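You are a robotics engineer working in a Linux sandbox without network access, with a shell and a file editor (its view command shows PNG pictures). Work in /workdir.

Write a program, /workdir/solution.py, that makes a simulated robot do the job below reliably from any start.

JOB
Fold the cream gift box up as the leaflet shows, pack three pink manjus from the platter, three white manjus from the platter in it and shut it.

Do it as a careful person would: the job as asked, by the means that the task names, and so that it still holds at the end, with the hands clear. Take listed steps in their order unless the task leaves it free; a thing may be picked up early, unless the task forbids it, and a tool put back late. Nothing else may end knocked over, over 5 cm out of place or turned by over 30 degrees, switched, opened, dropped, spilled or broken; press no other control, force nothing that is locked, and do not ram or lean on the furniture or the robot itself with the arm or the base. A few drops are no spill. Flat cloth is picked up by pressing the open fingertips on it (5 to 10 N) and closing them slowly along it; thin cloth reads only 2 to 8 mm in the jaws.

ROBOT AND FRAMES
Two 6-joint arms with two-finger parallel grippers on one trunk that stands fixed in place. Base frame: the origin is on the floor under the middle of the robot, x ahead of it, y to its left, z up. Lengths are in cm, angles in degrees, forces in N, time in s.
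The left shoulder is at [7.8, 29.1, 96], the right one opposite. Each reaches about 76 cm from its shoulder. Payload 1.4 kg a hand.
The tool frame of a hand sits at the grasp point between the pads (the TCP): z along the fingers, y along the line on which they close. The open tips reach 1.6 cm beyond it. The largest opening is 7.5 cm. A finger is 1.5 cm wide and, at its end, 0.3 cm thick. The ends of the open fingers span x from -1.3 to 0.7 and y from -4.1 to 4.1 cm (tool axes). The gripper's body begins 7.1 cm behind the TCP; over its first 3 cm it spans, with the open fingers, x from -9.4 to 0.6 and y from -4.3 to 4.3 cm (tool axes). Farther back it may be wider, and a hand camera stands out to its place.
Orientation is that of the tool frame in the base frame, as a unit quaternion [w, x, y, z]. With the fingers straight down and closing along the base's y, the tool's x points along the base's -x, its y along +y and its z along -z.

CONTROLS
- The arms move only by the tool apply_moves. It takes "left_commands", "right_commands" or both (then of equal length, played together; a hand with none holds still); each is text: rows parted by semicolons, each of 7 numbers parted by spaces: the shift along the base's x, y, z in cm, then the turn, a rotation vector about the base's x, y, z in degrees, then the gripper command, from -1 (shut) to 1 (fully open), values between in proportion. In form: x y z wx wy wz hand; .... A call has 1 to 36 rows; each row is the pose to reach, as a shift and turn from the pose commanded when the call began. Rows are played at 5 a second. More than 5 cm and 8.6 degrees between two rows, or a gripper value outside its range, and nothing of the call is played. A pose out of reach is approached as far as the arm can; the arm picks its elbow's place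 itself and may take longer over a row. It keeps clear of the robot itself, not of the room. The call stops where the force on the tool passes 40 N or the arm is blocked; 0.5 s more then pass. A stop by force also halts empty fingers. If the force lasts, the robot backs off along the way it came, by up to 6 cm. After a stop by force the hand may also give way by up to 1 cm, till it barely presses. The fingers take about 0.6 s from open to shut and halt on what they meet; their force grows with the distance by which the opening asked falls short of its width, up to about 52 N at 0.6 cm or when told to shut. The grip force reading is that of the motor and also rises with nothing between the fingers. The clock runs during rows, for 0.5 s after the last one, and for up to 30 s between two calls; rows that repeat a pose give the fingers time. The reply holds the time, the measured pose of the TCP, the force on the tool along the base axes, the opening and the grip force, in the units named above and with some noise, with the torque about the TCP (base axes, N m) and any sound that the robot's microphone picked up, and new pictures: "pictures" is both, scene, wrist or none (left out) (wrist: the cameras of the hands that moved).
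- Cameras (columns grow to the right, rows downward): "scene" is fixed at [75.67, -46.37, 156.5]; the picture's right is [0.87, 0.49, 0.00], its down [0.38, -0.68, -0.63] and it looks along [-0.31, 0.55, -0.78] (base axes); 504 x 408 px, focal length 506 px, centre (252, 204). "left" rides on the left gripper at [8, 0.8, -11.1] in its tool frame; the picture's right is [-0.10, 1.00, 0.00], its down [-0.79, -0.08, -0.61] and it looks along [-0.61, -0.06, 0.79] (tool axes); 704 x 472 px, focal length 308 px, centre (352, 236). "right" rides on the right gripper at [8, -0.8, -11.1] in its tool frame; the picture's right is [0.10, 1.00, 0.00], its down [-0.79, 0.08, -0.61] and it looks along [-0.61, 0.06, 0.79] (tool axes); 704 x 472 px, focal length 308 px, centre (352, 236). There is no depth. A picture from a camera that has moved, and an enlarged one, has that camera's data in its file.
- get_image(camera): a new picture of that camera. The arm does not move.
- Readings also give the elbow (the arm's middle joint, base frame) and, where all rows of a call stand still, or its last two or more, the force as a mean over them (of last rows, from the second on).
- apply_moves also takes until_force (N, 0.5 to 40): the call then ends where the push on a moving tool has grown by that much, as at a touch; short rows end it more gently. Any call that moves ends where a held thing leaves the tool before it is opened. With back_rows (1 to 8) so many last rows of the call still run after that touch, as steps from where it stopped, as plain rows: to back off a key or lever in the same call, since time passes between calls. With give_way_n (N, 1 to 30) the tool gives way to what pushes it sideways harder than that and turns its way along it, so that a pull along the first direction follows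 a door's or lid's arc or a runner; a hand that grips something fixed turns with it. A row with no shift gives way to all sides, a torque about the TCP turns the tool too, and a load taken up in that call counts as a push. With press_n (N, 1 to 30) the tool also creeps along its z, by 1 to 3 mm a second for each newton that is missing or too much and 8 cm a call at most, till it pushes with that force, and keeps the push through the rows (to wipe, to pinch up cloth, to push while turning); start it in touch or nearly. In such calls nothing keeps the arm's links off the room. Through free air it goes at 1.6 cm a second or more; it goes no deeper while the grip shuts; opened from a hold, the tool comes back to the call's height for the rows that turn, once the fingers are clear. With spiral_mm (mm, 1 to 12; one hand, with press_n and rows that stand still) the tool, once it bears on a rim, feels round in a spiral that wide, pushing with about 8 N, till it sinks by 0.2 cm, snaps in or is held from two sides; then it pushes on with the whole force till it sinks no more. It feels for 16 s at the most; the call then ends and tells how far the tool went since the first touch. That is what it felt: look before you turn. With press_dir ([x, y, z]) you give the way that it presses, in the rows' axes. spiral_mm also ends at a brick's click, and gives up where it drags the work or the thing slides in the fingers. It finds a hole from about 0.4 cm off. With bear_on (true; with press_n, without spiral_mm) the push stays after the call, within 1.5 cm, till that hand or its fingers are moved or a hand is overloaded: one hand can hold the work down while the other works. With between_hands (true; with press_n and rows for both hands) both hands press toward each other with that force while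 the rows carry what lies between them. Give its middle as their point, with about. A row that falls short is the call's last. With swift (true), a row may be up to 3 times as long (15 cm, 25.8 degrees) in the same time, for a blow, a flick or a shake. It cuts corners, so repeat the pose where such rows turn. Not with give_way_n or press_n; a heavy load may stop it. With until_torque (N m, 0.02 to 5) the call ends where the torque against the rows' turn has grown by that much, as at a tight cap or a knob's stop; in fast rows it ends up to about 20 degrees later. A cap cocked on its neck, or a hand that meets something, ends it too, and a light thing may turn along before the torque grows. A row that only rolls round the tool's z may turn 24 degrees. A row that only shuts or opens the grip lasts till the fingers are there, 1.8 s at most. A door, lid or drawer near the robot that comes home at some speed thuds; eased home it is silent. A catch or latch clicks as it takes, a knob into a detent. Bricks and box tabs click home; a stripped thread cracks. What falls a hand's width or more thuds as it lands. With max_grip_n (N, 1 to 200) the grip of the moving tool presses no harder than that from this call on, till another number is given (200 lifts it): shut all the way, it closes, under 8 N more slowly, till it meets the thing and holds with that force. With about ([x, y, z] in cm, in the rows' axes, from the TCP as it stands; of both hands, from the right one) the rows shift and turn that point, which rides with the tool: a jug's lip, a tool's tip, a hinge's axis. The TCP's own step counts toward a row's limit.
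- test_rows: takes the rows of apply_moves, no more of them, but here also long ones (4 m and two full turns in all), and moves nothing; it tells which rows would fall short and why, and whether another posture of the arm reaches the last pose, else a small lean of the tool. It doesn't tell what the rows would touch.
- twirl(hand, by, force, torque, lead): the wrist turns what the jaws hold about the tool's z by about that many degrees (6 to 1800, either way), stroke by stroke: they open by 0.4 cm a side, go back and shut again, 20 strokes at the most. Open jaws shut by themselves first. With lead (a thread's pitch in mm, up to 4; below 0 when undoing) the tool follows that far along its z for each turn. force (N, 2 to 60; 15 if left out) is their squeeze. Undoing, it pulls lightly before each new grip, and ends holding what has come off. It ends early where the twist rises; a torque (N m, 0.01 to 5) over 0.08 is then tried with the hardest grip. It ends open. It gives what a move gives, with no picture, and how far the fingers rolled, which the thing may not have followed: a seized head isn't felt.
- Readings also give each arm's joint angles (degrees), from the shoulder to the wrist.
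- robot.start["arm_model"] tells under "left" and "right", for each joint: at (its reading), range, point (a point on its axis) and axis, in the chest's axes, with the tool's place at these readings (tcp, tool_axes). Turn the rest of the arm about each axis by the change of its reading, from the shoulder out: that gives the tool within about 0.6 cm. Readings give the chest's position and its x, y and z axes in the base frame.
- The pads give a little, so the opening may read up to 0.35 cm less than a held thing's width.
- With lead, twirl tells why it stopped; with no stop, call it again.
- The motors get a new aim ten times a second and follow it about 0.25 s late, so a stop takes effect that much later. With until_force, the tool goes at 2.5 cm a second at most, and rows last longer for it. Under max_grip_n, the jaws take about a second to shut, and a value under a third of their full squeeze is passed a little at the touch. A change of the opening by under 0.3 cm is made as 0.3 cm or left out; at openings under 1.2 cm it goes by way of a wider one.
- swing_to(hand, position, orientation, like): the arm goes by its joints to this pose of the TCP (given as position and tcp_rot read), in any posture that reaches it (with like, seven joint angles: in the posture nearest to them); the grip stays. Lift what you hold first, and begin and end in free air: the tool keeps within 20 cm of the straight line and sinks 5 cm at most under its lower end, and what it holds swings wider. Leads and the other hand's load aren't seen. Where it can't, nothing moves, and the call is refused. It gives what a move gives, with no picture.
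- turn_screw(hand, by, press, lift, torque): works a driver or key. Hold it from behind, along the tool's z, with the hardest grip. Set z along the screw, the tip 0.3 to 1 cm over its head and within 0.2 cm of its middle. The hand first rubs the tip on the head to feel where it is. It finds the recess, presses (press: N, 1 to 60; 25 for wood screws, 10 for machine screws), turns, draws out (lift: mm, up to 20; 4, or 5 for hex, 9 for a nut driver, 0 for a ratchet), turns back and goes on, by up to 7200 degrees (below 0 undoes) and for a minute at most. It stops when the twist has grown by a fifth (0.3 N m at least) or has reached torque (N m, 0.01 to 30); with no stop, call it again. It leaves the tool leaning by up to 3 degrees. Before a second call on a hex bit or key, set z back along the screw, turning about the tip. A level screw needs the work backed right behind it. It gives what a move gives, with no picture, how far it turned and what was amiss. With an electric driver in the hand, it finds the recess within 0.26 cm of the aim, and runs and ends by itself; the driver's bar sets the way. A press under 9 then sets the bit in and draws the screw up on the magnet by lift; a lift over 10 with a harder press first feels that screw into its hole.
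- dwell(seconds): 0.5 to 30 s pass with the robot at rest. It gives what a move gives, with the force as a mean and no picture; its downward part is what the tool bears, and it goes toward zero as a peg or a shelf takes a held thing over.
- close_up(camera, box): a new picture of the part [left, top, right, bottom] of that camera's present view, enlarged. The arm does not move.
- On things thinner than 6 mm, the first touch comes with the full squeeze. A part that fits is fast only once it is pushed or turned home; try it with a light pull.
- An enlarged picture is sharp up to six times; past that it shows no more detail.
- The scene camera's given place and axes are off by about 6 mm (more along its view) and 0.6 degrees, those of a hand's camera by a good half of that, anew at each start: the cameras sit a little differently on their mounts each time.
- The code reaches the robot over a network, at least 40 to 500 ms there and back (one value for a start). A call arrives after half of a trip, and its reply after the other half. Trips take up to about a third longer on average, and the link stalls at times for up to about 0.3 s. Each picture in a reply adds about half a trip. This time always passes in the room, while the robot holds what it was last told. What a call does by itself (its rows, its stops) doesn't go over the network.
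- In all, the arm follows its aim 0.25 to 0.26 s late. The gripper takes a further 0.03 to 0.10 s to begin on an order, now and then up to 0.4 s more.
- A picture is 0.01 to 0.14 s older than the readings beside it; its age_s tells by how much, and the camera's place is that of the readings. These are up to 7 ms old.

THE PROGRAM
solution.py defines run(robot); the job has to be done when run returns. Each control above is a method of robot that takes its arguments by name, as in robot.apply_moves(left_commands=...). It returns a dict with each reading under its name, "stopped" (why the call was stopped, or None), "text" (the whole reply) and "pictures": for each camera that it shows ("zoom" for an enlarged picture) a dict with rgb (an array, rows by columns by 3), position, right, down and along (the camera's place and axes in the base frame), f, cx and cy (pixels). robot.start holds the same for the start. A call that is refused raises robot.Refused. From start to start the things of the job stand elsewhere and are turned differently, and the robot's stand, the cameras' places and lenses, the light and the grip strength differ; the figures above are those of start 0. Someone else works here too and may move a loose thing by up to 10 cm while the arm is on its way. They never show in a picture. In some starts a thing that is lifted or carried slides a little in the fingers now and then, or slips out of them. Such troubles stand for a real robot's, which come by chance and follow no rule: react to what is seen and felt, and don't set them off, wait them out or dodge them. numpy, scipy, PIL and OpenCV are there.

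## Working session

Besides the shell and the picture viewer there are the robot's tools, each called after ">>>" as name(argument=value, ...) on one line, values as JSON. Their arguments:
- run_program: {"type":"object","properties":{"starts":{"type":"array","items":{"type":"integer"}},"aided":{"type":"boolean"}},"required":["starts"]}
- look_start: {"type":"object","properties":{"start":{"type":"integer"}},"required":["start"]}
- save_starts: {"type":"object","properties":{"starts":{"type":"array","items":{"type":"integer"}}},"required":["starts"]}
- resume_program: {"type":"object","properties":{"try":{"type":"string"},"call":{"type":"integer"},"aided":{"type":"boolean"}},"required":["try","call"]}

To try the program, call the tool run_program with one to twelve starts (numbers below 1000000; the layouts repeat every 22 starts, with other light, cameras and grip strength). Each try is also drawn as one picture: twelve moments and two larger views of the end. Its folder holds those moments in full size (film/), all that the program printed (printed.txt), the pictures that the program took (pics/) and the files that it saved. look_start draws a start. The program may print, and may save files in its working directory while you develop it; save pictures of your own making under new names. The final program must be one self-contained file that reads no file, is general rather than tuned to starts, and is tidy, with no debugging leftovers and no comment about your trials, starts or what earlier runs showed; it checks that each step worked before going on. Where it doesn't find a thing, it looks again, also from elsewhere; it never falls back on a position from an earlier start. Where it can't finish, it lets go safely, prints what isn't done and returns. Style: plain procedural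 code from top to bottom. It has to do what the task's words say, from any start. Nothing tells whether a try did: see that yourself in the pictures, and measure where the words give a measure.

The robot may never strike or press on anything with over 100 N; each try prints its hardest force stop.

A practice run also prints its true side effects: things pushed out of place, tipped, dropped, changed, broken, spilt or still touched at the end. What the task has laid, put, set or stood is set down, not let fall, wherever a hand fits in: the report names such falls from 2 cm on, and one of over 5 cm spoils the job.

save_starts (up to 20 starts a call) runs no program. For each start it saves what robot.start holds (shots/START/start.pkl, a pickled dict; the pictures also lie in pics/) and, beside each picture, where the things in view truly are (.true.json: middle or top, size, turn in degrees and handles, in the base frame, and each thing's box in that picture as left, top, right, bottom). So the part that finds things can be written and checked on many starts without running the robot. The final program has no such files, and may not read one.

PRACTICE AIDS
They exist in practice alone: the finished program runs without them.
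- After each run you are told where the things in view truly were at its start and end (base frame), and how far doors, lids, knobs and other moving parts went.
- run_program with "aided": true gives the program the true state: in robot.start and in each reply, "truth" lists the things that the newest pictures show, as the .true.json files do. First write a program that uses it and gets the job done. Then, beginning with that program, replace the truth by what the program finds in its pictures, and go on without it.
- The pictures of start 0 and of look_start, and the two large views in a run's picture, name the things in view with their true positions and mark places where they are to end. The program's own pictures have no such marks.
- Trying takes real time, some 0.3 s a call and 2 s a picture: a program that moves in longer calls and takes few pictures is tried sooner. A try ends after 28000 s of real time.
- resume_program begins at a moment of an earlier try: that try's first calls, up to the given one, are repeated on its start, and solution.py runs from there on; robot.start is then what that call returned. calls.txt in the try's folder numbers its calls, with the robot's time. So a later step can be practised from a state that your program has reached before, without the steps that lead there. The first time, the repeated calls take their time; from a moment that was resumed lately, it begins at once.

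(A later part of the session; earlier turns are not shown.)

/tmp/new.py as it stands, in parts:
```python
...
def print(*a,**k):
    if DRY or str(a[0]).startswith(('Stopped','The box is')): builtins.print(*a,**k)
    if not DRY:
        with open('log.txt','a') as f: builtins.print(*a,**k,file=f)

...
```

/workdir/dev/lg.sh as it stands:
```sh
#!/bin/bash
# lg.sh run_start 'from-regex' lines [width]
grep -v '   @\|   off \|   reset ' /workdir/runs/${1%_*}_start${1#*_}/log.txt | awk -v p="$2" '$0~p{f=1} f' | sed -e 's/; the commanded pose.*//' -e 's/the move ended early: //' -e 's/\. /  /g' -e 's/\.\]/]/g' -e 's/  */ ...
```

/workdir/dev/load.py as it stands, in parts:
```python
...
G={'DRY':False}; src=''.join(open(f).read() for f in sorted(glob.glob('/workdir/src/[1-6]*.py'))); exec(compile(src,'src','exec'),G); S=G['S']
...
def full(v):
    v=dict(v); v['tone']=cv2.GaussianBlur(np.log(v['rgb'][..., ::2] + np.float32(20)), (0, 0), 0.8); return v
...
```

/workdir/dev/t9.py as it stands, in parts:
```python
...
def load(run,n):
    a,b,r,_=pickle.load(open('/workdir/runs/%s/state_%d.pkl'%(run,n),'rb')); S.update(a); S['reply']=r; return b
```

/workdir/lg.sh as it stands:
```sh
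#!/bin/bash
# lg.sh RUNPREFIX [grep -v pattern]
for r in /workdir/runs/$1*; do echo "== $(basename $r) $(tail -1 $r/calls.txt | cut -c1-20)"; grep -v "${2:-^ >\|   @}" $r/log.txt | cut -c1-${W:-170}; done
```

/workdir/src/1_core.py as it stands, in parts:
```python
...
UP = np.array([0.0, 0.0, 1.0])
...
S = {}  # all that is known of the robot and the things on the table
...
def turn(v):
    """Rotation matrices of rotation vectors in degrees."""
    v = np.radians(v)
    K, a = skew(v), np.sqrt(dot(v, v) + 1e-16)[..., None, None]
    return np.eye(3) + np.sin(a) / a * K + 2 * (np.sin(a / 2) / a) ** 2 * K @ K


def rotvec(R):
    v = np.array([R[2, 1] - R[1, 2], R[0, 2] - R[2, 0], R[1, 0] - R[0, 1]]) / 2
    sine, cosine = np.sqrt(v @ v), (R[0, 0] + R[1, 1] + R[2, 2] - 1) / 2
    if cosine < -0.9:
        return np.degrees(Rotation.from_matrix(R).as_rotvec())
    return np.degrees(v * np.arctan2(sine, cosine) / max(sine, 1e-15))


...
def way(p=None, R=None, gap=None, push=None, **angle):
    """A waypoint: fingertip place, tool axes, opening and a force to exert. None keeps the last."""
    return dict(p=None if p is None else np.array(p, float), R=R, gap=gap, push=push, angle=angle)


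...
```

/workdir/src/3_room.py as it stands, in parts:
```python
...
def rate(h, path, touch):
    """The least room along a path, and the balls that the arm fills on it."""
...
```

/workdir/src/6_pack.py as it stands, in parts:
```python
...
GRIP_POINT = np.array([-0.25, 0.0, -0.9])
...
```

```bash
cd /workdir; sed -n 281,337p src/4_see.py; cat dev/t9.py; ls dev
```

```text
    return read_box(view, box, creases)


def look(*creases):
    """Find the box and the angles of its creases anew: where it should be, else round about; and then the food."""
    found = []
    for attempt, enough in enumerate((0.7, 0.6, 0.55, 0.45)):
        if attempt > 1:
            park(*HANDS, aside=attempt - 2.0)
        box = S['box']
        if attempt:
            view = scene_view()
            box = locate(view, lambda place: [v[::2] for v in box_outline(view, place, S['angle'], family(creases))],
                         box, 8 + 6 * attempt, 60, 0.7)
        found.append(glance(box, creases))
        box, angles, fit = max(found, key=lambda o: o[2])
        if fit > enough:
            place_box(box)
            S['angle'] = angles
            look_at_food()
            checkpoint()  #D
            return
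    raise Trouble('the box is not to be seen')


def place_box(box):
    """Note the box's new place; what is packed goes with it."""
    for manju in S['manjus']:
        if in_box(manju['at']):
            manju['at'] = box[0] + box[1] @ S['box'][1].T @ (manju['at'] - S['box'][0])
    S['box'] = box


def confirm_box():
    """Make sure, shortly before touching it, that the box is still where it was seen."""
    view = scene_view(corners_of(S['box']))
    outline = box_outline(view, S['box'], S['angle'])
    box, _, fit = fit_box(view, S['box'], S['angle'], [])
    seen('confirm', view, (), (box, S['angle'], fit), S['box'])  #D
    if sample(view, 'free', outline[0]).sum() > 60 and (fit < 0.45 or np.abs(corners_of(box) - corners_of(S['box'])).max() > 0.7):
        raise Trouble('the box has been moved')


def sight_lid(expected):
    """The angle of the lid while a hand holds it half shut; the box's place is noted too."""
    S['angle'].update(bw=90, l=expected)
    view = scene_view(corners_of(S['box']))
    box, angles, fit = read_box(view, S['box'], ('l',))
    seen('look', view, ('l',), (box, angles, fit), S['box'])  #D
    if fit < 0.5:
        return expected
    place_box(box)
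    return angles['l']


# ---------------------------------------------------------------- seeing the platter and the manjus
PLATTER = np.array([6.9, 10.9, 0.4])
exec(open('/workdir/dev/load.py').read())
def load(run,n):
    a,b,r,_=pickle.load(open('/workdir/runs/%s/state_%d.pkl'%(run,n),'rb')); S.update(a); S['reply']=r; return b
aided.py
alldry.sh
an1.py
an10.py
an11.py
an12.py
an13.py
an14.py
an2.py
an3.py
an4.py
an5.py
an6.py
an7.py
an8.py
an9.py
body.py
boxfk.py
cal0.py
core.py
devlib.py
dry.py
e0.py
e1.py
e10.py
e11.py
e12.py
e13.py
e14.py
e15.py
e16.py
e17.py
e18.py
e19.py
e2.py
e20.py
e21.py
e3.py
e4.py
e5.py
e6.py
e7.py
e8.py
e9.py
ed.py
edge.py
f1.py
f2.py
f3.py
f4.py
f5.py
f6.py
f7.py
f8.py
f8_ok.py
hooks.py
kin.py
lg.sh
lib0.py
load.py
model.py
rect.py
room.py
t1.py
t2.py
t3.py
t4.py
t5.py
t6.py
t7.py
t8.py
t9.py
tt.py
vis0.py
vt.py
watch.py
why.py
x_block.py
x_drag.py
x_roll.py
```

View /workdir/runs/091_start26/film.png

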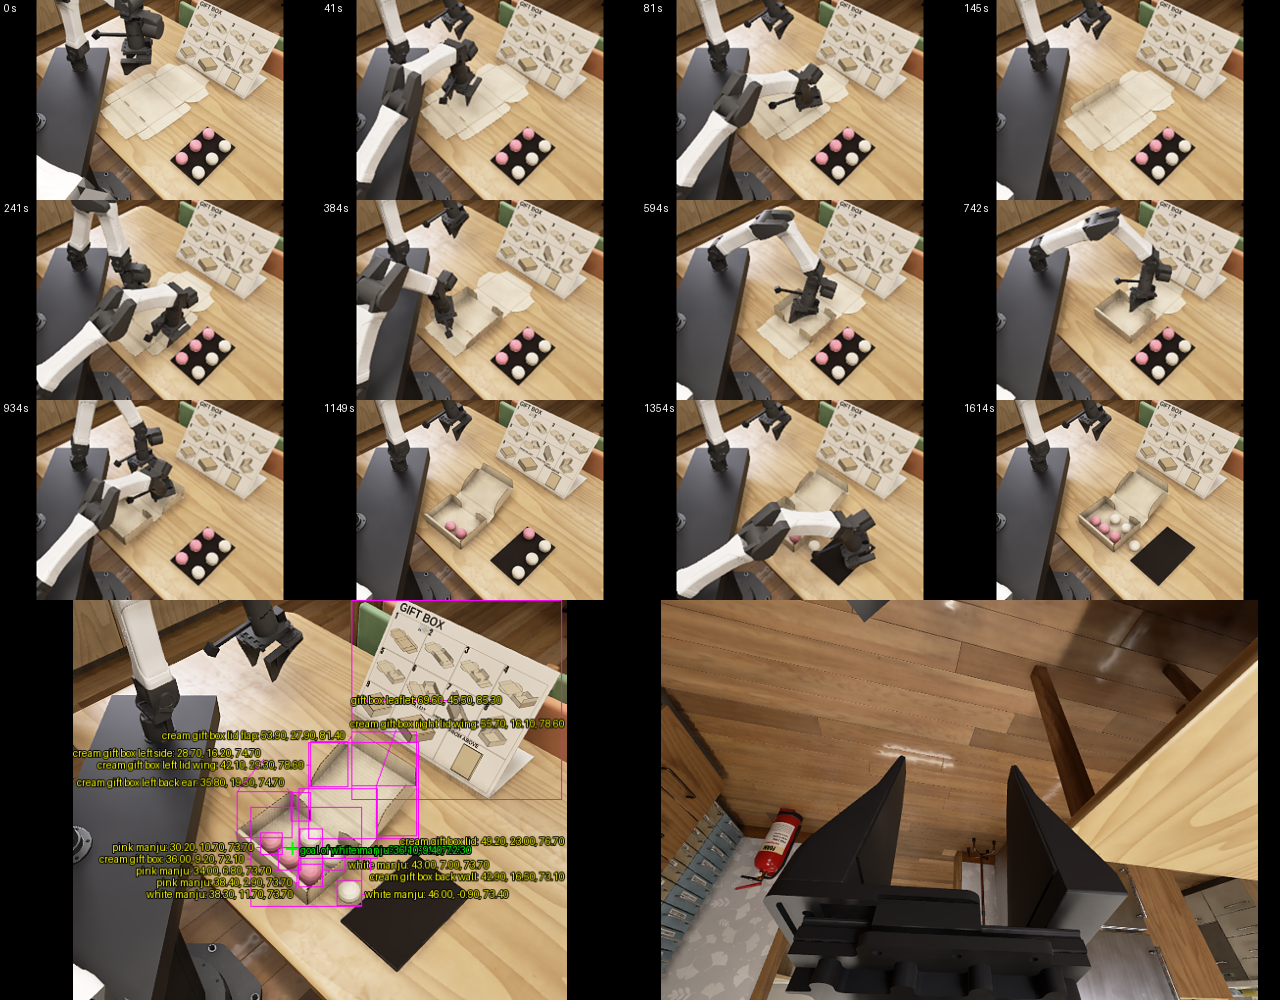

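```bash
cd /workdir; cat dev/hooks.py dev/watch.py dev/load.py; cat mk.sh
```

```text
# ======== dev helpers
import pickle, os, glob, time
from collections import Counter
np.set_printoptions(precision=2, suppress=True, linewidth=200)
D={'n':0,'T':{},'M':[],'shown':{}}
DRY=globals().get('DRY',False)
_call=call
def note(r):
    t=r.get('truth')
    if t:
        for x in t:
            if 'manju' in x['name']: continue
            k=x['name'].replace('cream gift box','').strip() or 'box'
            if 'now' in x: k=''.join(w[0] for w in k.split())
            D['T'][k]=dict(x,n=D['n'])
        D['M']=[x for x in t if 'manju' in x['name']]
def call(name,**k):
    r=_call(name,**k); D['n']+=1; note(r)
    if name not in ('close_up','get_image'):
        for l in r['text'].split('\n'):
            if l and not l.startswith(('clock','left_','right_','chest','left joints allow','right joints allow','stops so far')): print('   #',D['n'],l[:200])
    return r
def dump(tag,extra=None):
    if not DRY: pickle.dump(({a:b for a,b in S.items() if a not in('robot','reply')},D,{a:b for a,b in S['reply'].items() if a not in('pictures','truth')},extra),open('%s_%d.pkl'%(tag,D['n']),'wb'))
def resumed(robot,steps):
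    if not RESUME or (robot.start['clock']<1 and not DRY): note(robot.start); return steps[:globals().get('LAST',9)]
    for run,n,first in RESUME if isinstance(RESUME,list) else [RESUME]:
        a,b,r,_=pickle.load(open(glob.glob('/workdir/runs/%s/'%run)[0]+'state_%d.pkl'%n,'rb'))
        if np.abs(np.subtract(r['right_joint angles'],robot.start['right_joint angles'])).max()<0.5 and abs(r['clock']-robot.start['clock'])<8: break
    S.update(a); D.update(b); D['shown']={}
    if DRY: S['reply']=r
    return first if isinstance(first,list) else steps[first:]
def tbox():
    b=D['T']['box']; return np.array([b['centre'][0],b['centre'][1],72.0]),turn([0,0,b['yaw']])
def angles():
    return ' '.join(f"{k}={v['now']:.0f}" for k,v in D['T'].items() if 'now' in v and v['n']==D['n'] and abs(v['now']-D['shown'].get(k,0))>0.9 and not D['shown'].update({k:v['now']}))
def show(tag='',hands=HANDS):
    if DRY: return
    r=S['reply']; o,B=S['box']; s=f"[{D['n']}] {tag}"
    for h in hands:
        p,R=pose(h); a,Ra=aim(h)
        s+=f" {h[0].upper()} {(B.T@(p-o)).round(1)} e{(B.T@(p-a)).round(1)} F{(B.T@r[h+'_contact_force']).round(0)} g{r[h+'_finger_gap']:.1f}"
    b=D['T'].get('box')
    print(re.sub(' +',' ',s).replace('[ ','['),angles(),(f"box{(B.T@(np.array(b['centre'])-o)).round(1)[:2]}{b['yaw']-rotvec(B)[2]:.0f}" if b and b['n']==D['n'] else ''))
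def debug(what,*os):
    o,B=S['box']
    print(re.sub(' +',' ',' > '+what+' '+' '.join(f"{a['hand'][0]} c{a['cost']:.1f} {a['why'][1]}{a['why'][0]:.1f} p{(B.T@(a['path'][0]['p']-o)).round(0)} z{(B.T@a['path'][0]['R'][:,2]).round(1)[:2]}" for a in os)).replace('[ ','['),'ap%.1f'%apart(os[0]['balls'],os[1]['balls'][:,-3:]).min() if len(os)>1 and what!='pack' else '')
_ranked=ranked
def ranked(options, enough=1.5, keep=200):
    out=_ranked(options, enough, keep)
    if not out and DRY and globals().get('WHYALL'):
        c=Counter(); best={}
        for cost,h,path,touch in options[:600]:
            WHY[0]=(0,'reach'); r,_=rate(h,path,touch); k=h[0]+':'+WHY[0][1]; c[k]+=1; best[k]=max(best.get(k,-99),r)
        print('   why',len(out),'of',len(options),*[f'{k} n{n} {best[k]:.1f};' for k,n in c.most_common(6)])
    return out
import builtins
def print(*a,**k):
    if DRY or str(a[0]).startswith(('Stopped','The box is')): builtins.print(*a,**k)
    if not DRY:
        with open('log.txt','a') as f: builtins.print(*a,**k,file=f)

# ======== logs against the truth, and checkpoints
T0=time.time()
def small(view): return {k:v for k,v in view.items() if k not in('tone','picture')}
def seen(kind,view,creases,res,guess):
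    box,a,q=res; n=D['n']; b=D['T'].get('box'); o=box[0]@BEARING; s=''
    if b and b['n']==n:
        e=np.array(b['centre'])-box[0]; D.setdefault('e0',e); s=f"e{(e-D['e0'])[:2].round(1)} {b['yaw']-rotvec(box[1])[2]:.0f}"
    tr={k:v['now'] for k,v in D['T'].items() if 'now' in v and v['n']==n}
    if kind=='look' or q<0.65:
        print(re.sub(' +',' ',f" = [{n}] {kind} u{o[0]:.1f} v{o[1]:.1f} {rotvec(box[1])[2]:.0f} q{q:.2f} {s}"),*[f"{k}{a.get(k,0):.0f}"+(f"/{tr[k]:.0f}" if k in tr and abs(tr[k]-a.get(k,0))>2.5 else '') for k in PANELS if k in creases or abs(a.get(k,0)-S['angle'].get(k,0))>2.5 or abs(tr.get(k,a.get(k,0))-a.get(k,0))>4])
    pickle.dump(dict(kind=kind,view=small(view),creases=creases,prior=dict(S['angle']),guess=guess,res=res,truth=tr,tbox=b if b and b['n']==n else None),open('v_%d.pkl'%n,'wb'))
def seen_food(view,found,h=None):
    e0=D.get('e0',np.zeros(3))*[1,1,0]; M=D['M']
    err=[min([np.linalg.norm(x['centre']-e0-m['at']) for x in M if m['colour'] in x['name']]+[9]) for m in found]
    if h or len(found)<sum(not m['packed'] for m in S['manjus']) or max(err+[0])>0.8 or not S['manjus']: print('   food',D['n'],h or '',np.round(err,1),np.round([m['score'] for m in found]))
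    if h or S['angle'].get('bw',0)>10 or not S['manjus']: pickle.dump(dict(view=small(view),M=M,e0=e0,h=h,S={k:S[k] for k in('box','things','manjus','angle')}),open('f_%d.pkl'%D['n'],'wb'))
def checkpoint(): dump('state'); print('   @',D['n'],'cpu %d wall %d'%(time.process_time(),time.time()-T0))
if DRY:
    def look(*c): S['angle']={k:np.float64(v+S['dice'].normal()) for k,v in S['angle'].items()}
    def confirm_box(): pass
    def sight_lid(e): return 62
    _sp=push_platter
    def push_platter(*a):
        c=S['things']['platter'][0]; _sp(*a); d=S['things']['platter'][0]-c
        for m in S['manjus']:
            if not m['packed']: m['at']=m['at']+d
    def glance(box,c): return box,S['angle'],1
    def sight_manju(h,m): return m['at']
    def survey():
        S['box']=tbox(); S['manjus']=[dict(colour=x['name'].split()[0],at=np.array(x['centre']),seen=True,packed=False) for x in D['M']]
        c=np.mean([m['at'] for m in S['manjus']],0); S['things']['platter']=(np.array([c[0],c[1],72.4]),BEARING,PLATTER)
        pic=S['robot'].start['pictures']['scene']; globals()['scene_view']=lambda: view_of(pic,*given(pic)); find_bounds()
        print('front',S['front'],'true',(c@BEARING)[1]-24,'back',S['back'])
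        park(*HANDS)
        for h in HANDS:
            n=0
            for st in STANCES:
                for w in over_blank(h,*st) if n<5 else (): travel(h,w['p'],w['R'],7.5); n+=1
            print('views',h,n); park(h)
import sys,os,pickle,glob,numpy as np,cv2
os.makedirs('/tmp/dry',exist_ok=True); os.chdir('/tmp/dry')
G={'DRY':False}; src=''.join(open(f).read() for f in sorted(glob.glob('/workdir/src/[1-6]*.py'))); exec(compile(src,'src','exec'),G); S=G['S']
G['seen']=G['seen_food']=G['debug']=G['show']=lambda *a,**k:None
def full(v):
    v=dict(v); v['tone']=cv2.GaussianBlur(np.log(v['rgb'][..., ::2] + np.float32(20)), (0, 0), 0.8); return v
np.set_printoptions(precision=2, suppress=True, linewidth=200)
#!/bin/bash
# ./mk.sh aided|seeing|final ["RESUME tuple"] [extra files]
cd /workdir; mode=$1; resume=${2:-None}; shift; shift
case $mode in
aided) ( cat src/[12356]*.py; echo 'SL=[SLOT,mirror(SLOT)]'; sed -e '/^from model/d' -e 's/project(/project0(/g' -e 's/SLOTS/SL/' dev/edge.py; cat dev/vis0.py dev/hooks.py dev/aided.py "$@"; echo "RESUME=$resume" ) > solution.py;;
seeing) ( cat src/[1-6]*.py dev/hooks.py dev/watch.py "$@"; echo "RESUME=$resume" ) > solution.py;;
final) cat src/[1-6]*.py | sed -e '/  #D$/d' -e 's/; show(.*  #S$//' > solution.py;;
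esac
python3 -m py_compile solution.py
```

```bash
cd /workdir; dev/lg.sh 091_43 'pack' 60 150 | grep -v '^\[' | head -32; echo; dev/lg.sh 091_42 'pack' 70 150 | head -44
```

```text
 > pack r c0.4 rs1.2 p[15 2 7] z[0.1 0.1] r c0.1 iw1.7 p[0 -3 7] z[-0 0.2] 
 food 409 right [0] [7]
 = [422] look u18.2 v31.8 -45 q0.83 e[ 0.1 -0.2] 0
 > pack l c0.6 rs1.2 p[16 10 7] z[0.5 -0.1] l c0.8 rs0.4 p[6 -3 7] z[0.3 -0.5] 
 food 426 left [0.2] [7]
 = [439] look u18.2 v31.8 -45 q0.82 e[ 0.1 -0.2] 0
 > pack l c0.3 rlw1.1 p[15 18 7] z[0.3 0.1] l c0.3 manjus0.8 p[0 3 7] z[0.3 0.2] 
 food 443 left [] []
 food 444 left [] []
Trying to pack a pink manju: the manju is not where it was
 = [450] look u18.2 v31.8 -45 q0.82 e[ 0.1 -0.2] 0
 > pack l c0.7 rlw1.8 p[15 18 7] z[0.3 -0 ] l c0.6 manjus0.8 p[0 3 7] z[0.3 -0.1] 
 food 454 left [] []
 food 455 left [] []
Trying to pack a pink manju: the manju is not where it was
 = [461] look u18.2 v31.8 -45 q0.82 e[ 0.1 -0.2] 0
 > move the box l c0.0 base2.9 p[-10 3 7] z[0 0] 
 = [470] look u18.3 v32.0 -45 q0.83 e[ 0.2 -0.1] 0
 > pack l c0.5 rlw1.1 p[15 18 7] z[0.3 0.1] l c0.6 lbe1.8 p[0 3 7] z[0.2 0.3] 
 food 474 left [] []
 food 475 left [] []
Trying to pack a pink manju: the manju is not where it was
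 = [481] look u18.3 v32.0 -45 q0.83 e[ 0.2 -0.1] 0
 > pack l c0.5 rlw1.8 p[15 18 7] z[0.3 -0 ] l c0.5 manjus0.7 p[0 3 7] z[0.3 0 ] 
 food 485 left [] []
 food 486 left [] []
Trying to pack a pink manju: the manju is not where it was
 = [492] look u18.3 v32.0 -45 q0.83 e[ 0.2 -0.1] 0
 > pack l c0.4 rlw1.1 p[15 18 7] z[0.3 0.1] l c0.5 manjus0.8 p[0 3 7] z[0.3 -0.1] 
 food 496 left [] []
 food 497 left [] []
Trying to pack a pink manju: the manju is not where it was

 > pack r c0.7 manjus1.0 p[18 3 7] z[0.3 0.1] r c0.2 iw1.0 p[-0 -3 7] z[-0.1 0.3] 
 food 412 right [0.3] [7]
[416] down R [18.6 3.5 1.4] e[0 -0 -0.1] F[-0 0 1] g7.0 bw=25 rbe=90 box[0.9 0.8]0
[417] grip R [18.6 3.3 1 ] e[0 -0.3 -0.5] F[0 2 2] g4.5 box[0.9 0.8]0
[422] set R [-0.1 -2.9 0.6] e[-0.1 -0.2 -0.2] F[1 0 0] g4.5 ls=91 lbe=90 box[0.9 0.8]0
 = [426] look u17.7 v31.8 -45 q0.82 e[ 0 -0.2] 0
 > pack l c0.5 rlw1.2 p[16 10 7] z[0.6 0 ] l c0.8 rs0.4 p[6 -3 7] z[0.3 -0.5] 
 food 430 left [0.2] [6]
[433] down L [15.7 10 1.5] e[-0.1 -0.1 -0.2] F[0 0 0] g7.0 box[0.9 0.8]0
[434] grip L [15.7 10.1 1.5] e[-0.1 -0 -0.2] F[-1 -0 2] g4.5 box[0.9 0.8]0
 # 435 stopped in row 13 (left hand): the held thing left the tool
Trying to pack a pink manju: what was held has left the fingers
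 = [442] look u17.5 v31.9 -45 q0.80 e[ 0.1 -0.1] -0
 > pack l c0.5 bw1.1 p[13 6 7] z[0.2 0 ] l c0.3 ls0.4 p[-6 -3 7] z[0 0] 
 food 446 left [] []
 food 447 left [] []
Trying to pack a pink manju: the manju is not where it was
 = [453] look u17.5 v31.9 -45 q0.81 e[ 0.1 -0.1] -0
 > move the box l c0.0 base2.9 p[-10 3 7] z[0 0] 
[459] moved L [-9.8 3 3 ] e[-0.7 -0.2 -0.4] F[-3 -1 -0] g0.2 llw=93 box[1 0.9]-0
 = [462] look u17.6 v31.9 -45 q0.77 e[ 0.1 -0.2] 0
 > pack l c0.4 rlw1.7 p[16 17 7] z[0.3 0.1] l c0.6 manjus0.8 p[0 3 7] z[0.3 -0.1] 
 food 466 left [] []
 food 467 left [] []
Trying to pack a pink manju: the manju is not where it was
 = [473] look u17.6 v31.9 -45 q0.80 e[ 0.1 -0.2] 0
 > pack l c0.3 rlw1.0 p[16 17 7] z[0.3 0.1] l c0.7 lbe1.6 p[0 3 7] z[0.1 0.3] 
 food 477 left [] []
 food 478 left [] []
Trying to pack a pink manju: the manju is not where it was
 = [484] look u17.6 v31.9 -45 q0.79 e[ 0.1 -0.2] 0
 > pack l c0.2 bw1.0 p[13 6 7] z[0.2 0 ] l c0.3 ls0.4 p[-6 -3 7] z[0 0] 
 food 488 left [] []
 food 489 left [] []
Trying to pack a pink manju: the manju is not where it was
 = [495] look u17.6 v31.9 -45 q0.80 e[ 0.1 -0.2] 0
 > pack l c0.6 rs0.9 p[13 6 7] z[0.2 -0 ] l c0.3 manjus0.9 p[-0 3 7] z[0.1 0.1] 
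 food 499 left [] []
 food 500 left [] []
Trying to pack a pink manju: the manju is not where it was
 = [506] look u17.6 v31.9 -45 q0.79 e[ 0.1 -0.2] 0
 > pack l c0.5 rlw1.0 p[16 17 7] z[0.3 0.1] l c0.8 rs0.0 p[6 -3 7] z[0.2 -0.3] 
 food 510 left [] []
 food 511 left [] []
```

```bash
cd /workdir; cat > /tmp/a.py <<'E'
exec(open('/workdir/dev/t9.py').read())
ims=[]
import sys
for run,n in [a.split(':') for a in sys.argv[1:]]:
    d=pickle.load(open('/workdir/runs/%s/f_%s.pkl'%(run,n),'rb')); v=full(d['view']); im=v['rgb'].copy()
    for m in d['S']['manjus']:
        if not m['packed']:
            for p in G['project'](v,G['manju_edges'](v,m['at'])[0])[::2]: cv2.circle(im,(int(p[0]),int(p[1])),1,(0,255,0),-1)
    ims.append(cv2.resize(im,(int(im.shape[1]*380/im.shape[0]),380)))
rows=[np.hstack(ims[i:i+2]) for i in range(0,len(ims),2)]; w=max(r.shape[1] for r in rows)
cv2.imwrite('/workdir/view/a.png',np.vstack([np.pad(r,((0,0),(0,w-r.shape[1]),(0,0))) for r in rows])[...,::-1])
E
cp /tmp/a.py dev/fv.py; ls runs/091_start43/f_* | tail -12 | tr '\n' ' '; python3 dev/fv.py 091_start26:501 091_start26:502
```

```text
runs/091_start43/f_486.pkl runs/091_start43/f_493.pkl runs/091_start43/f_496.pkl runs/091_start43/f_497.pkl runs/091_start43/f_504.pkl runs/091_start43/f_507.pkl runs/091_start43/f_508.pkl runs/091_start43/f_515.pkl runs/091_start43/f_518.pkl runs/091_start43/f_519.pkl runs/091_start43/f_526.pkl runs/091_start43/f_6.pkl 
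```

```bash
cd /workdir; python3 dev/fv.py 091_start26:501 091_start26:502 091_start43:443 091_start43:444 091_start42:446 091_start42:447
```

```text
(no output)
```

View /workdir/view/a.png

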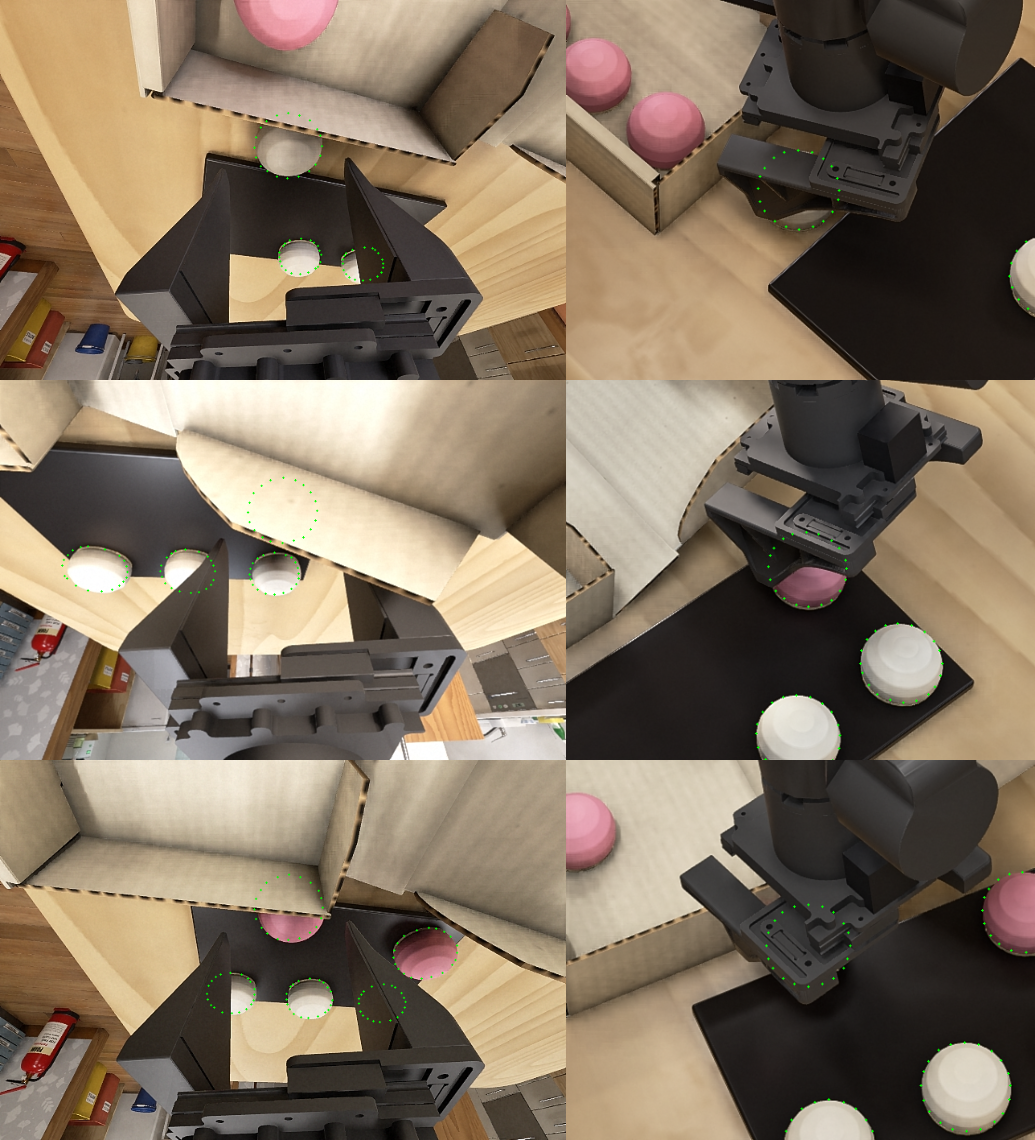

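```bash
cd /workdir; cat > /tmp/a.py <<'E'
exec(open('/workdir/dev/t9.py').read())
D=load('091_start26',396); globals().update({k:v for k,v in G.items() if k[0]!='_' and k not in('S','D')})
print({k:round(float(v)) for k,v in S['angle'].items()})
m=[m for m in S['manjus'] if m['colour']=='pink' and not m['packed']][0]
class E(Exception): pass
def dbg(w,a,b): G['AB']=(a,b); raise E
G['debug']=dbg
try: G['transfer'](m)
except E: pass
a,b=G['AB']; w0,w1=a['path'][0],b['path'][0]
o,B=S['box']; S['manjus']=[x for x in S['manjus'] if x is not m]
for f in np.linspace(0,1,12):
    p=w0['p']+f*(w1['p']-w0['p']); R=turn(f*rotvec(w1['R']@w0['R'].T))@w0['R']
    r,_=rate('left',[way(p,R,4.5)],())
    print(((p-o)@B).round(1),round(r,1),G['WHY'][0][1], (B.T@R[:,1]).round(2), ((p+R@GRIP_POINT-0.2*UP-o)@B).round(1))
E
python3 /tmp/a.py; dev/lg.sh 091_39 'fold the' 60 170 | tail -32; dev/lg.sh 091_31 'wing' 50 170
```

```text
{'ls': 90, 'rs': 90, 'lbe': 90, 'rbe': 90, 'rfe': 90, 'lfe': 90, 'fw': 90, 'wt': 80, 'iw': 100, 'lf': 64, 'rlw': 98, 'llw': 98, 'bw': 24}
[20.8 12.9  7.1] 6.1 platter [-0.32  0.95 -0.  ] [20.6 12.8  7.8]
[18.9 12.   7.1] 6.1 platter [-0.26  0.96 -0.  ] [18.7 11.9  7.8]
[17.  11.1  7.1] 5.5 rlw [-0.21  0.98 -0.  ] [16.8 11.1  7.8]
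[15.2 10.2  7.1] 4.2 rlw [-0.16  0.99  0.  ] [15.  10.2  7.8]
[13.3  9.3  7.1] 3.0 rlw [-0.1   0.99  0.  ] [13.1  9.3  7.8]
[11.4  8.4  7.1] 1.6 rlw [-0.05  1.    0.  ] [11.2  8.4  7.8]
[9.5 7.6 7.1] 1.3 rlw [0. 1. 0.] [9.4 7.6 7.8]
[7.7 6.7 7.1] 2.5 rbe [0.06 1.   0.  ] [7.5 6.7 7.8]
[5.8 5.8 7.1] 2.0 rbe [0.11 0.99 0.  ] [5.6 5.8 7.8]
[3.9 4.9 7.1] 2.0 rbe [0.16 0.99 0.  ] [3.7 4.9 7.8]
[2.1 4.  7.1] 2.8 rbe [0.22 0.98 0.  ] [1.9 4.1 7.8]
[0.2 3.1 7.1] 4.3 rbe [0.27 0.96 0.  ] [-0.   3.2  7.8]
 > fold the left side l c0.0 robot5.3 p[-13 -0 3] z[0.1 0 ] r c0.6 base6.8 p[6 -0 0] z[-0 0.4] ap1.4
[53] up L [-10.6 0.2 3.1] e[0.5 0.2 -0.1] F[-10 -0 1] g6.6 ls=34 box[0.2 0.4]0
[56] over L [-5.3 0.3 2.6] e[0.1 0.3 0.2] F[-6 -1 8] g3.8 lfe=-6 ls=138 lbe=-6 box[0.2 0.4]0
 = [62] look u20.3 v38.2 -48 q0.97 e[-0 -0.1] 0 rs0 ls81
 > move the box l c0.0 lbe1.5 p[-11 3 7] z[0 0] 
[68] moved L [-13.8 -0.2 3.4] e[0.1 -0.1 0 ] F[1 1 -1] g0.2 lfe=-1 ls=89 lbe=-1 box[-3.6 -1.6]3
 = [71] look u16.4 v36.3 -45 q0.97 e[-0 -0.1] -0
 > fold the right side r c0.5 manjus6.5 p[13 -6 3] z[-0.1 0 ] l c0.6 robot-0.2 p[-6 -5 0] z[0.3 0.1] ap0.5
 # 78 left hand out of reach, approached as far as the arm can: row 7 (row 7: the arm would meet the robot's body; short by 0.5 cm and 1.0 degrees)
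[80] up R [11.2 -6 2.1] e[0.1 -0 -1.1] F[12 -1 -2] g6.5 ls=82 rs=20 box[0.2 0.4]-0
[83] over R [5.2 -6.1 2.6] e[-0.2 -0.1 0.2] F[3 -1 8] g3.9 rfe=-8 rs=139 box[0.2 0.4]-0
 = [91] look u16.5 v36.3 -45 q0.96 e[ 0 -0] -0 rs84
 > fold the left back ear l c0.0 bw2.6 p[-11 11 7] z[0.1 -0 ] r c0.6 rfe3.4 p[6 -10 0] z[-0 0.3] ap1.6
[99] pinch L [-10.4 10.6 2.7] e[0.1 -0.4 -0.1] F[-1 -0 2] g0.2 ls=84 rfe=-1 lbe=-0 box[0.1 0.4]-0
[100] over L [-9 4.4 3.1] e[-0.2 0.3 0.1] F[0 1 -1] g0.2 lbe=154 rs=83 box[0.1 0.4]-0
[102] back L [-7.1 7.2 3.1] e[-0.4 0 -0.2] F[-2 -1 0] g0.2 lbe=92 box[0.1 0.4]-0
 = [108] look u16.5 v36.3 -45 q0.95 e[-0.1 -0.1] -0 lbe90
Trying to fold the right back ear: no room to fold the right back ear
 = [110] look u16.5 v36.3 -45 q0.95 e[-0.1 -0 ] -0 rbe-1
Trying to fold the right back ear: no room to fold the right back ear
 = [112] look u16.5 v36.3 -45 q0.94 e[-0.1 -0 ] -0 rbe-1
 > move the box l c0.0 rbe1.5 p[10 3 7] z[0 0] 
[118] moved L [10.2 2.1 3.1] e[-0.3 -0.1 -0.3] F[4 2 -2] g0.2 lbe=91 rs=90 rbe=-1 box[-0.1 0.1]-0
 = [121] look u16.3 v35.9 -45 q0.94 e[-0.1 -0 ] -0
Trying to fold the right back ear: no room to fold the right back ear
 = [123] look u16.3 v35.9 -45 q0.95 e[-0.1 -0 ] -0 rbe-1
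Trying to fold the right back ear: no room to fold the right back ear
 = [125] look u16.3 v35.9 -45 q0.95 e[-0.1 -0 ] -0 rbe-1
Trying to fold the right back ear: no room to fold the right back ear
 = [127] look u16.3 v35.9 -45 q0.95 e[-0.1 -0 ] -0 rbe-1
Stopped: could not fold the right back ear Not done: fold the tray; fold the back wall, the wings and the flap; bring the manjus within reach; pack the pink manjus; pack 
 > fold the right wing l c0.0 lf3.5 p[12 19 3] z[-0.1 -0 ] r c2.5 robot0.3 p[-4 19 0] z[-0 0.7] ap0.7
 # 322 stopped in row 15 (right hand): the arm was blocked (hand on something outside)
Trying to fold the right wing: stopped in row 15 (right hand): the arm was blocked (hand on something outside)
 = [334] look u8.4 v25.4 -44 q0.81 e[ 0 -0.3] 0 rlw0
 > fold the right wing l c0.5 lf3.5 p[12 19 3] z[-0.1 -0 ] r c2.5 robot0.5 p[-7 19 0] z[-0.2 0.7] ap0.1
 # 342 stopped in row 17 (right hand): the arm was blocked (hand on something outside)
Trying to fold the right wing: stopped in row 17 (right hand): the arm was blocked (hand on something outside)
 = [354] look u8.9 v24.3 -43 q0.83 e[ 0 -0.3] 0 rlw-0
 > move the box l c0.0 base2.9 p[10 3 7] z[0 0] 
[360] moved L [10.8 4.3 3.1] e[-0.1 -0 -0.3] F[-1 0 -0] g0.2 rlw=1 box[1.2 2.1]-1
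 = [363] look u9.2 v26.1 -45 q0.82 e[-0 -0.2] -0
 > fold the right wing l c0.7 lf3.5 p[12 19 3] z[-0.1 -0 ] r c2.5 robot0.6 p[-2 17 0] z[-0 0.7] ap0.3
 # 371 stopped in row 16 (right hand): the arm was blocked (hand on something outside)
Trying to fold the right wing: stopped in row 16 (right hand): the arm was blocked (hand on something outside)
 = [382] look u8.7 v25.1 -44 q0.81 e[-0 -0.3] 0 rlw0
 > fold the right wing l c0.4 lf3.5 p[12 19 3] z[-0.1 -0 ] r c2.7 robot0.7 p[-7 19 0] z[-0.2 0.7] ap-0.1
 # 390 stopped in row 18 (right hand): the arm was blocked (hand on something outside)
Trying to fold the right wing: stopped in row 18 (right hand): the arm was blocked (hand on something outside)
 = [402] look u9.2 v24.1 -43 q0.85 e[-0 -0.2] 0 rlw0
 > move the box l c0.0 base2.9 p[10 3 7] z[0 0] 
[408] moved L [10.3 4.4 3 ] e[-0.2 -0.2 -0.4] F[-1 0 -0] g0.2 box[0.7 2.2]-1
 = [411] look u9.1 v26.0 -45 q0.82 e[ 0 -0.2] 1
 > fold the right wing l c0.1 lf3.5 p[12 19 3] z[-0.1 -0 ] r c2.4 robot0.4 p[-2 17 0] z[0.2 0.7] ap1.2
 # 419 stopped in row 17 (right hand): the arm was blocked (hand on something outside)
Trying to fold the right wing: stopped in row 17 (right hand): the arm was blocked (hand on something outside)
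 # 427 right hand out of reach, approached as far as the arm can: row 5 (row 5: the arm would meet the robot's body; short by 0.9 cm and 0.0 degrees)
 # 428 right hand out of reach, approached as far as the arm can: row 1 (row 1: the arm would meet the robot's body; short by 1.0 cm and 0.0 degrees)
 # 429 right hand out of reach, approached as far as the arm can: row 1 (row 1: the arm would meet the robot's body; short by 1.0 cm and 0.0 degrees)
 # 430 right hand out of reach, approached as far as the arm can: row 1 (row 1: the arm would meet the robot's body; short by 1.0 cm and 0.0 degrees)
 = [434] look u9.1 v25.2 -44 q0.82 e[-0 -0.2] 0 rlw0
Stopped: could not fold the right wing Not done: fold the back wall, the wings and the flap; bring the manjus within reach; pack the pink manjus; pack the white manjus; l
```

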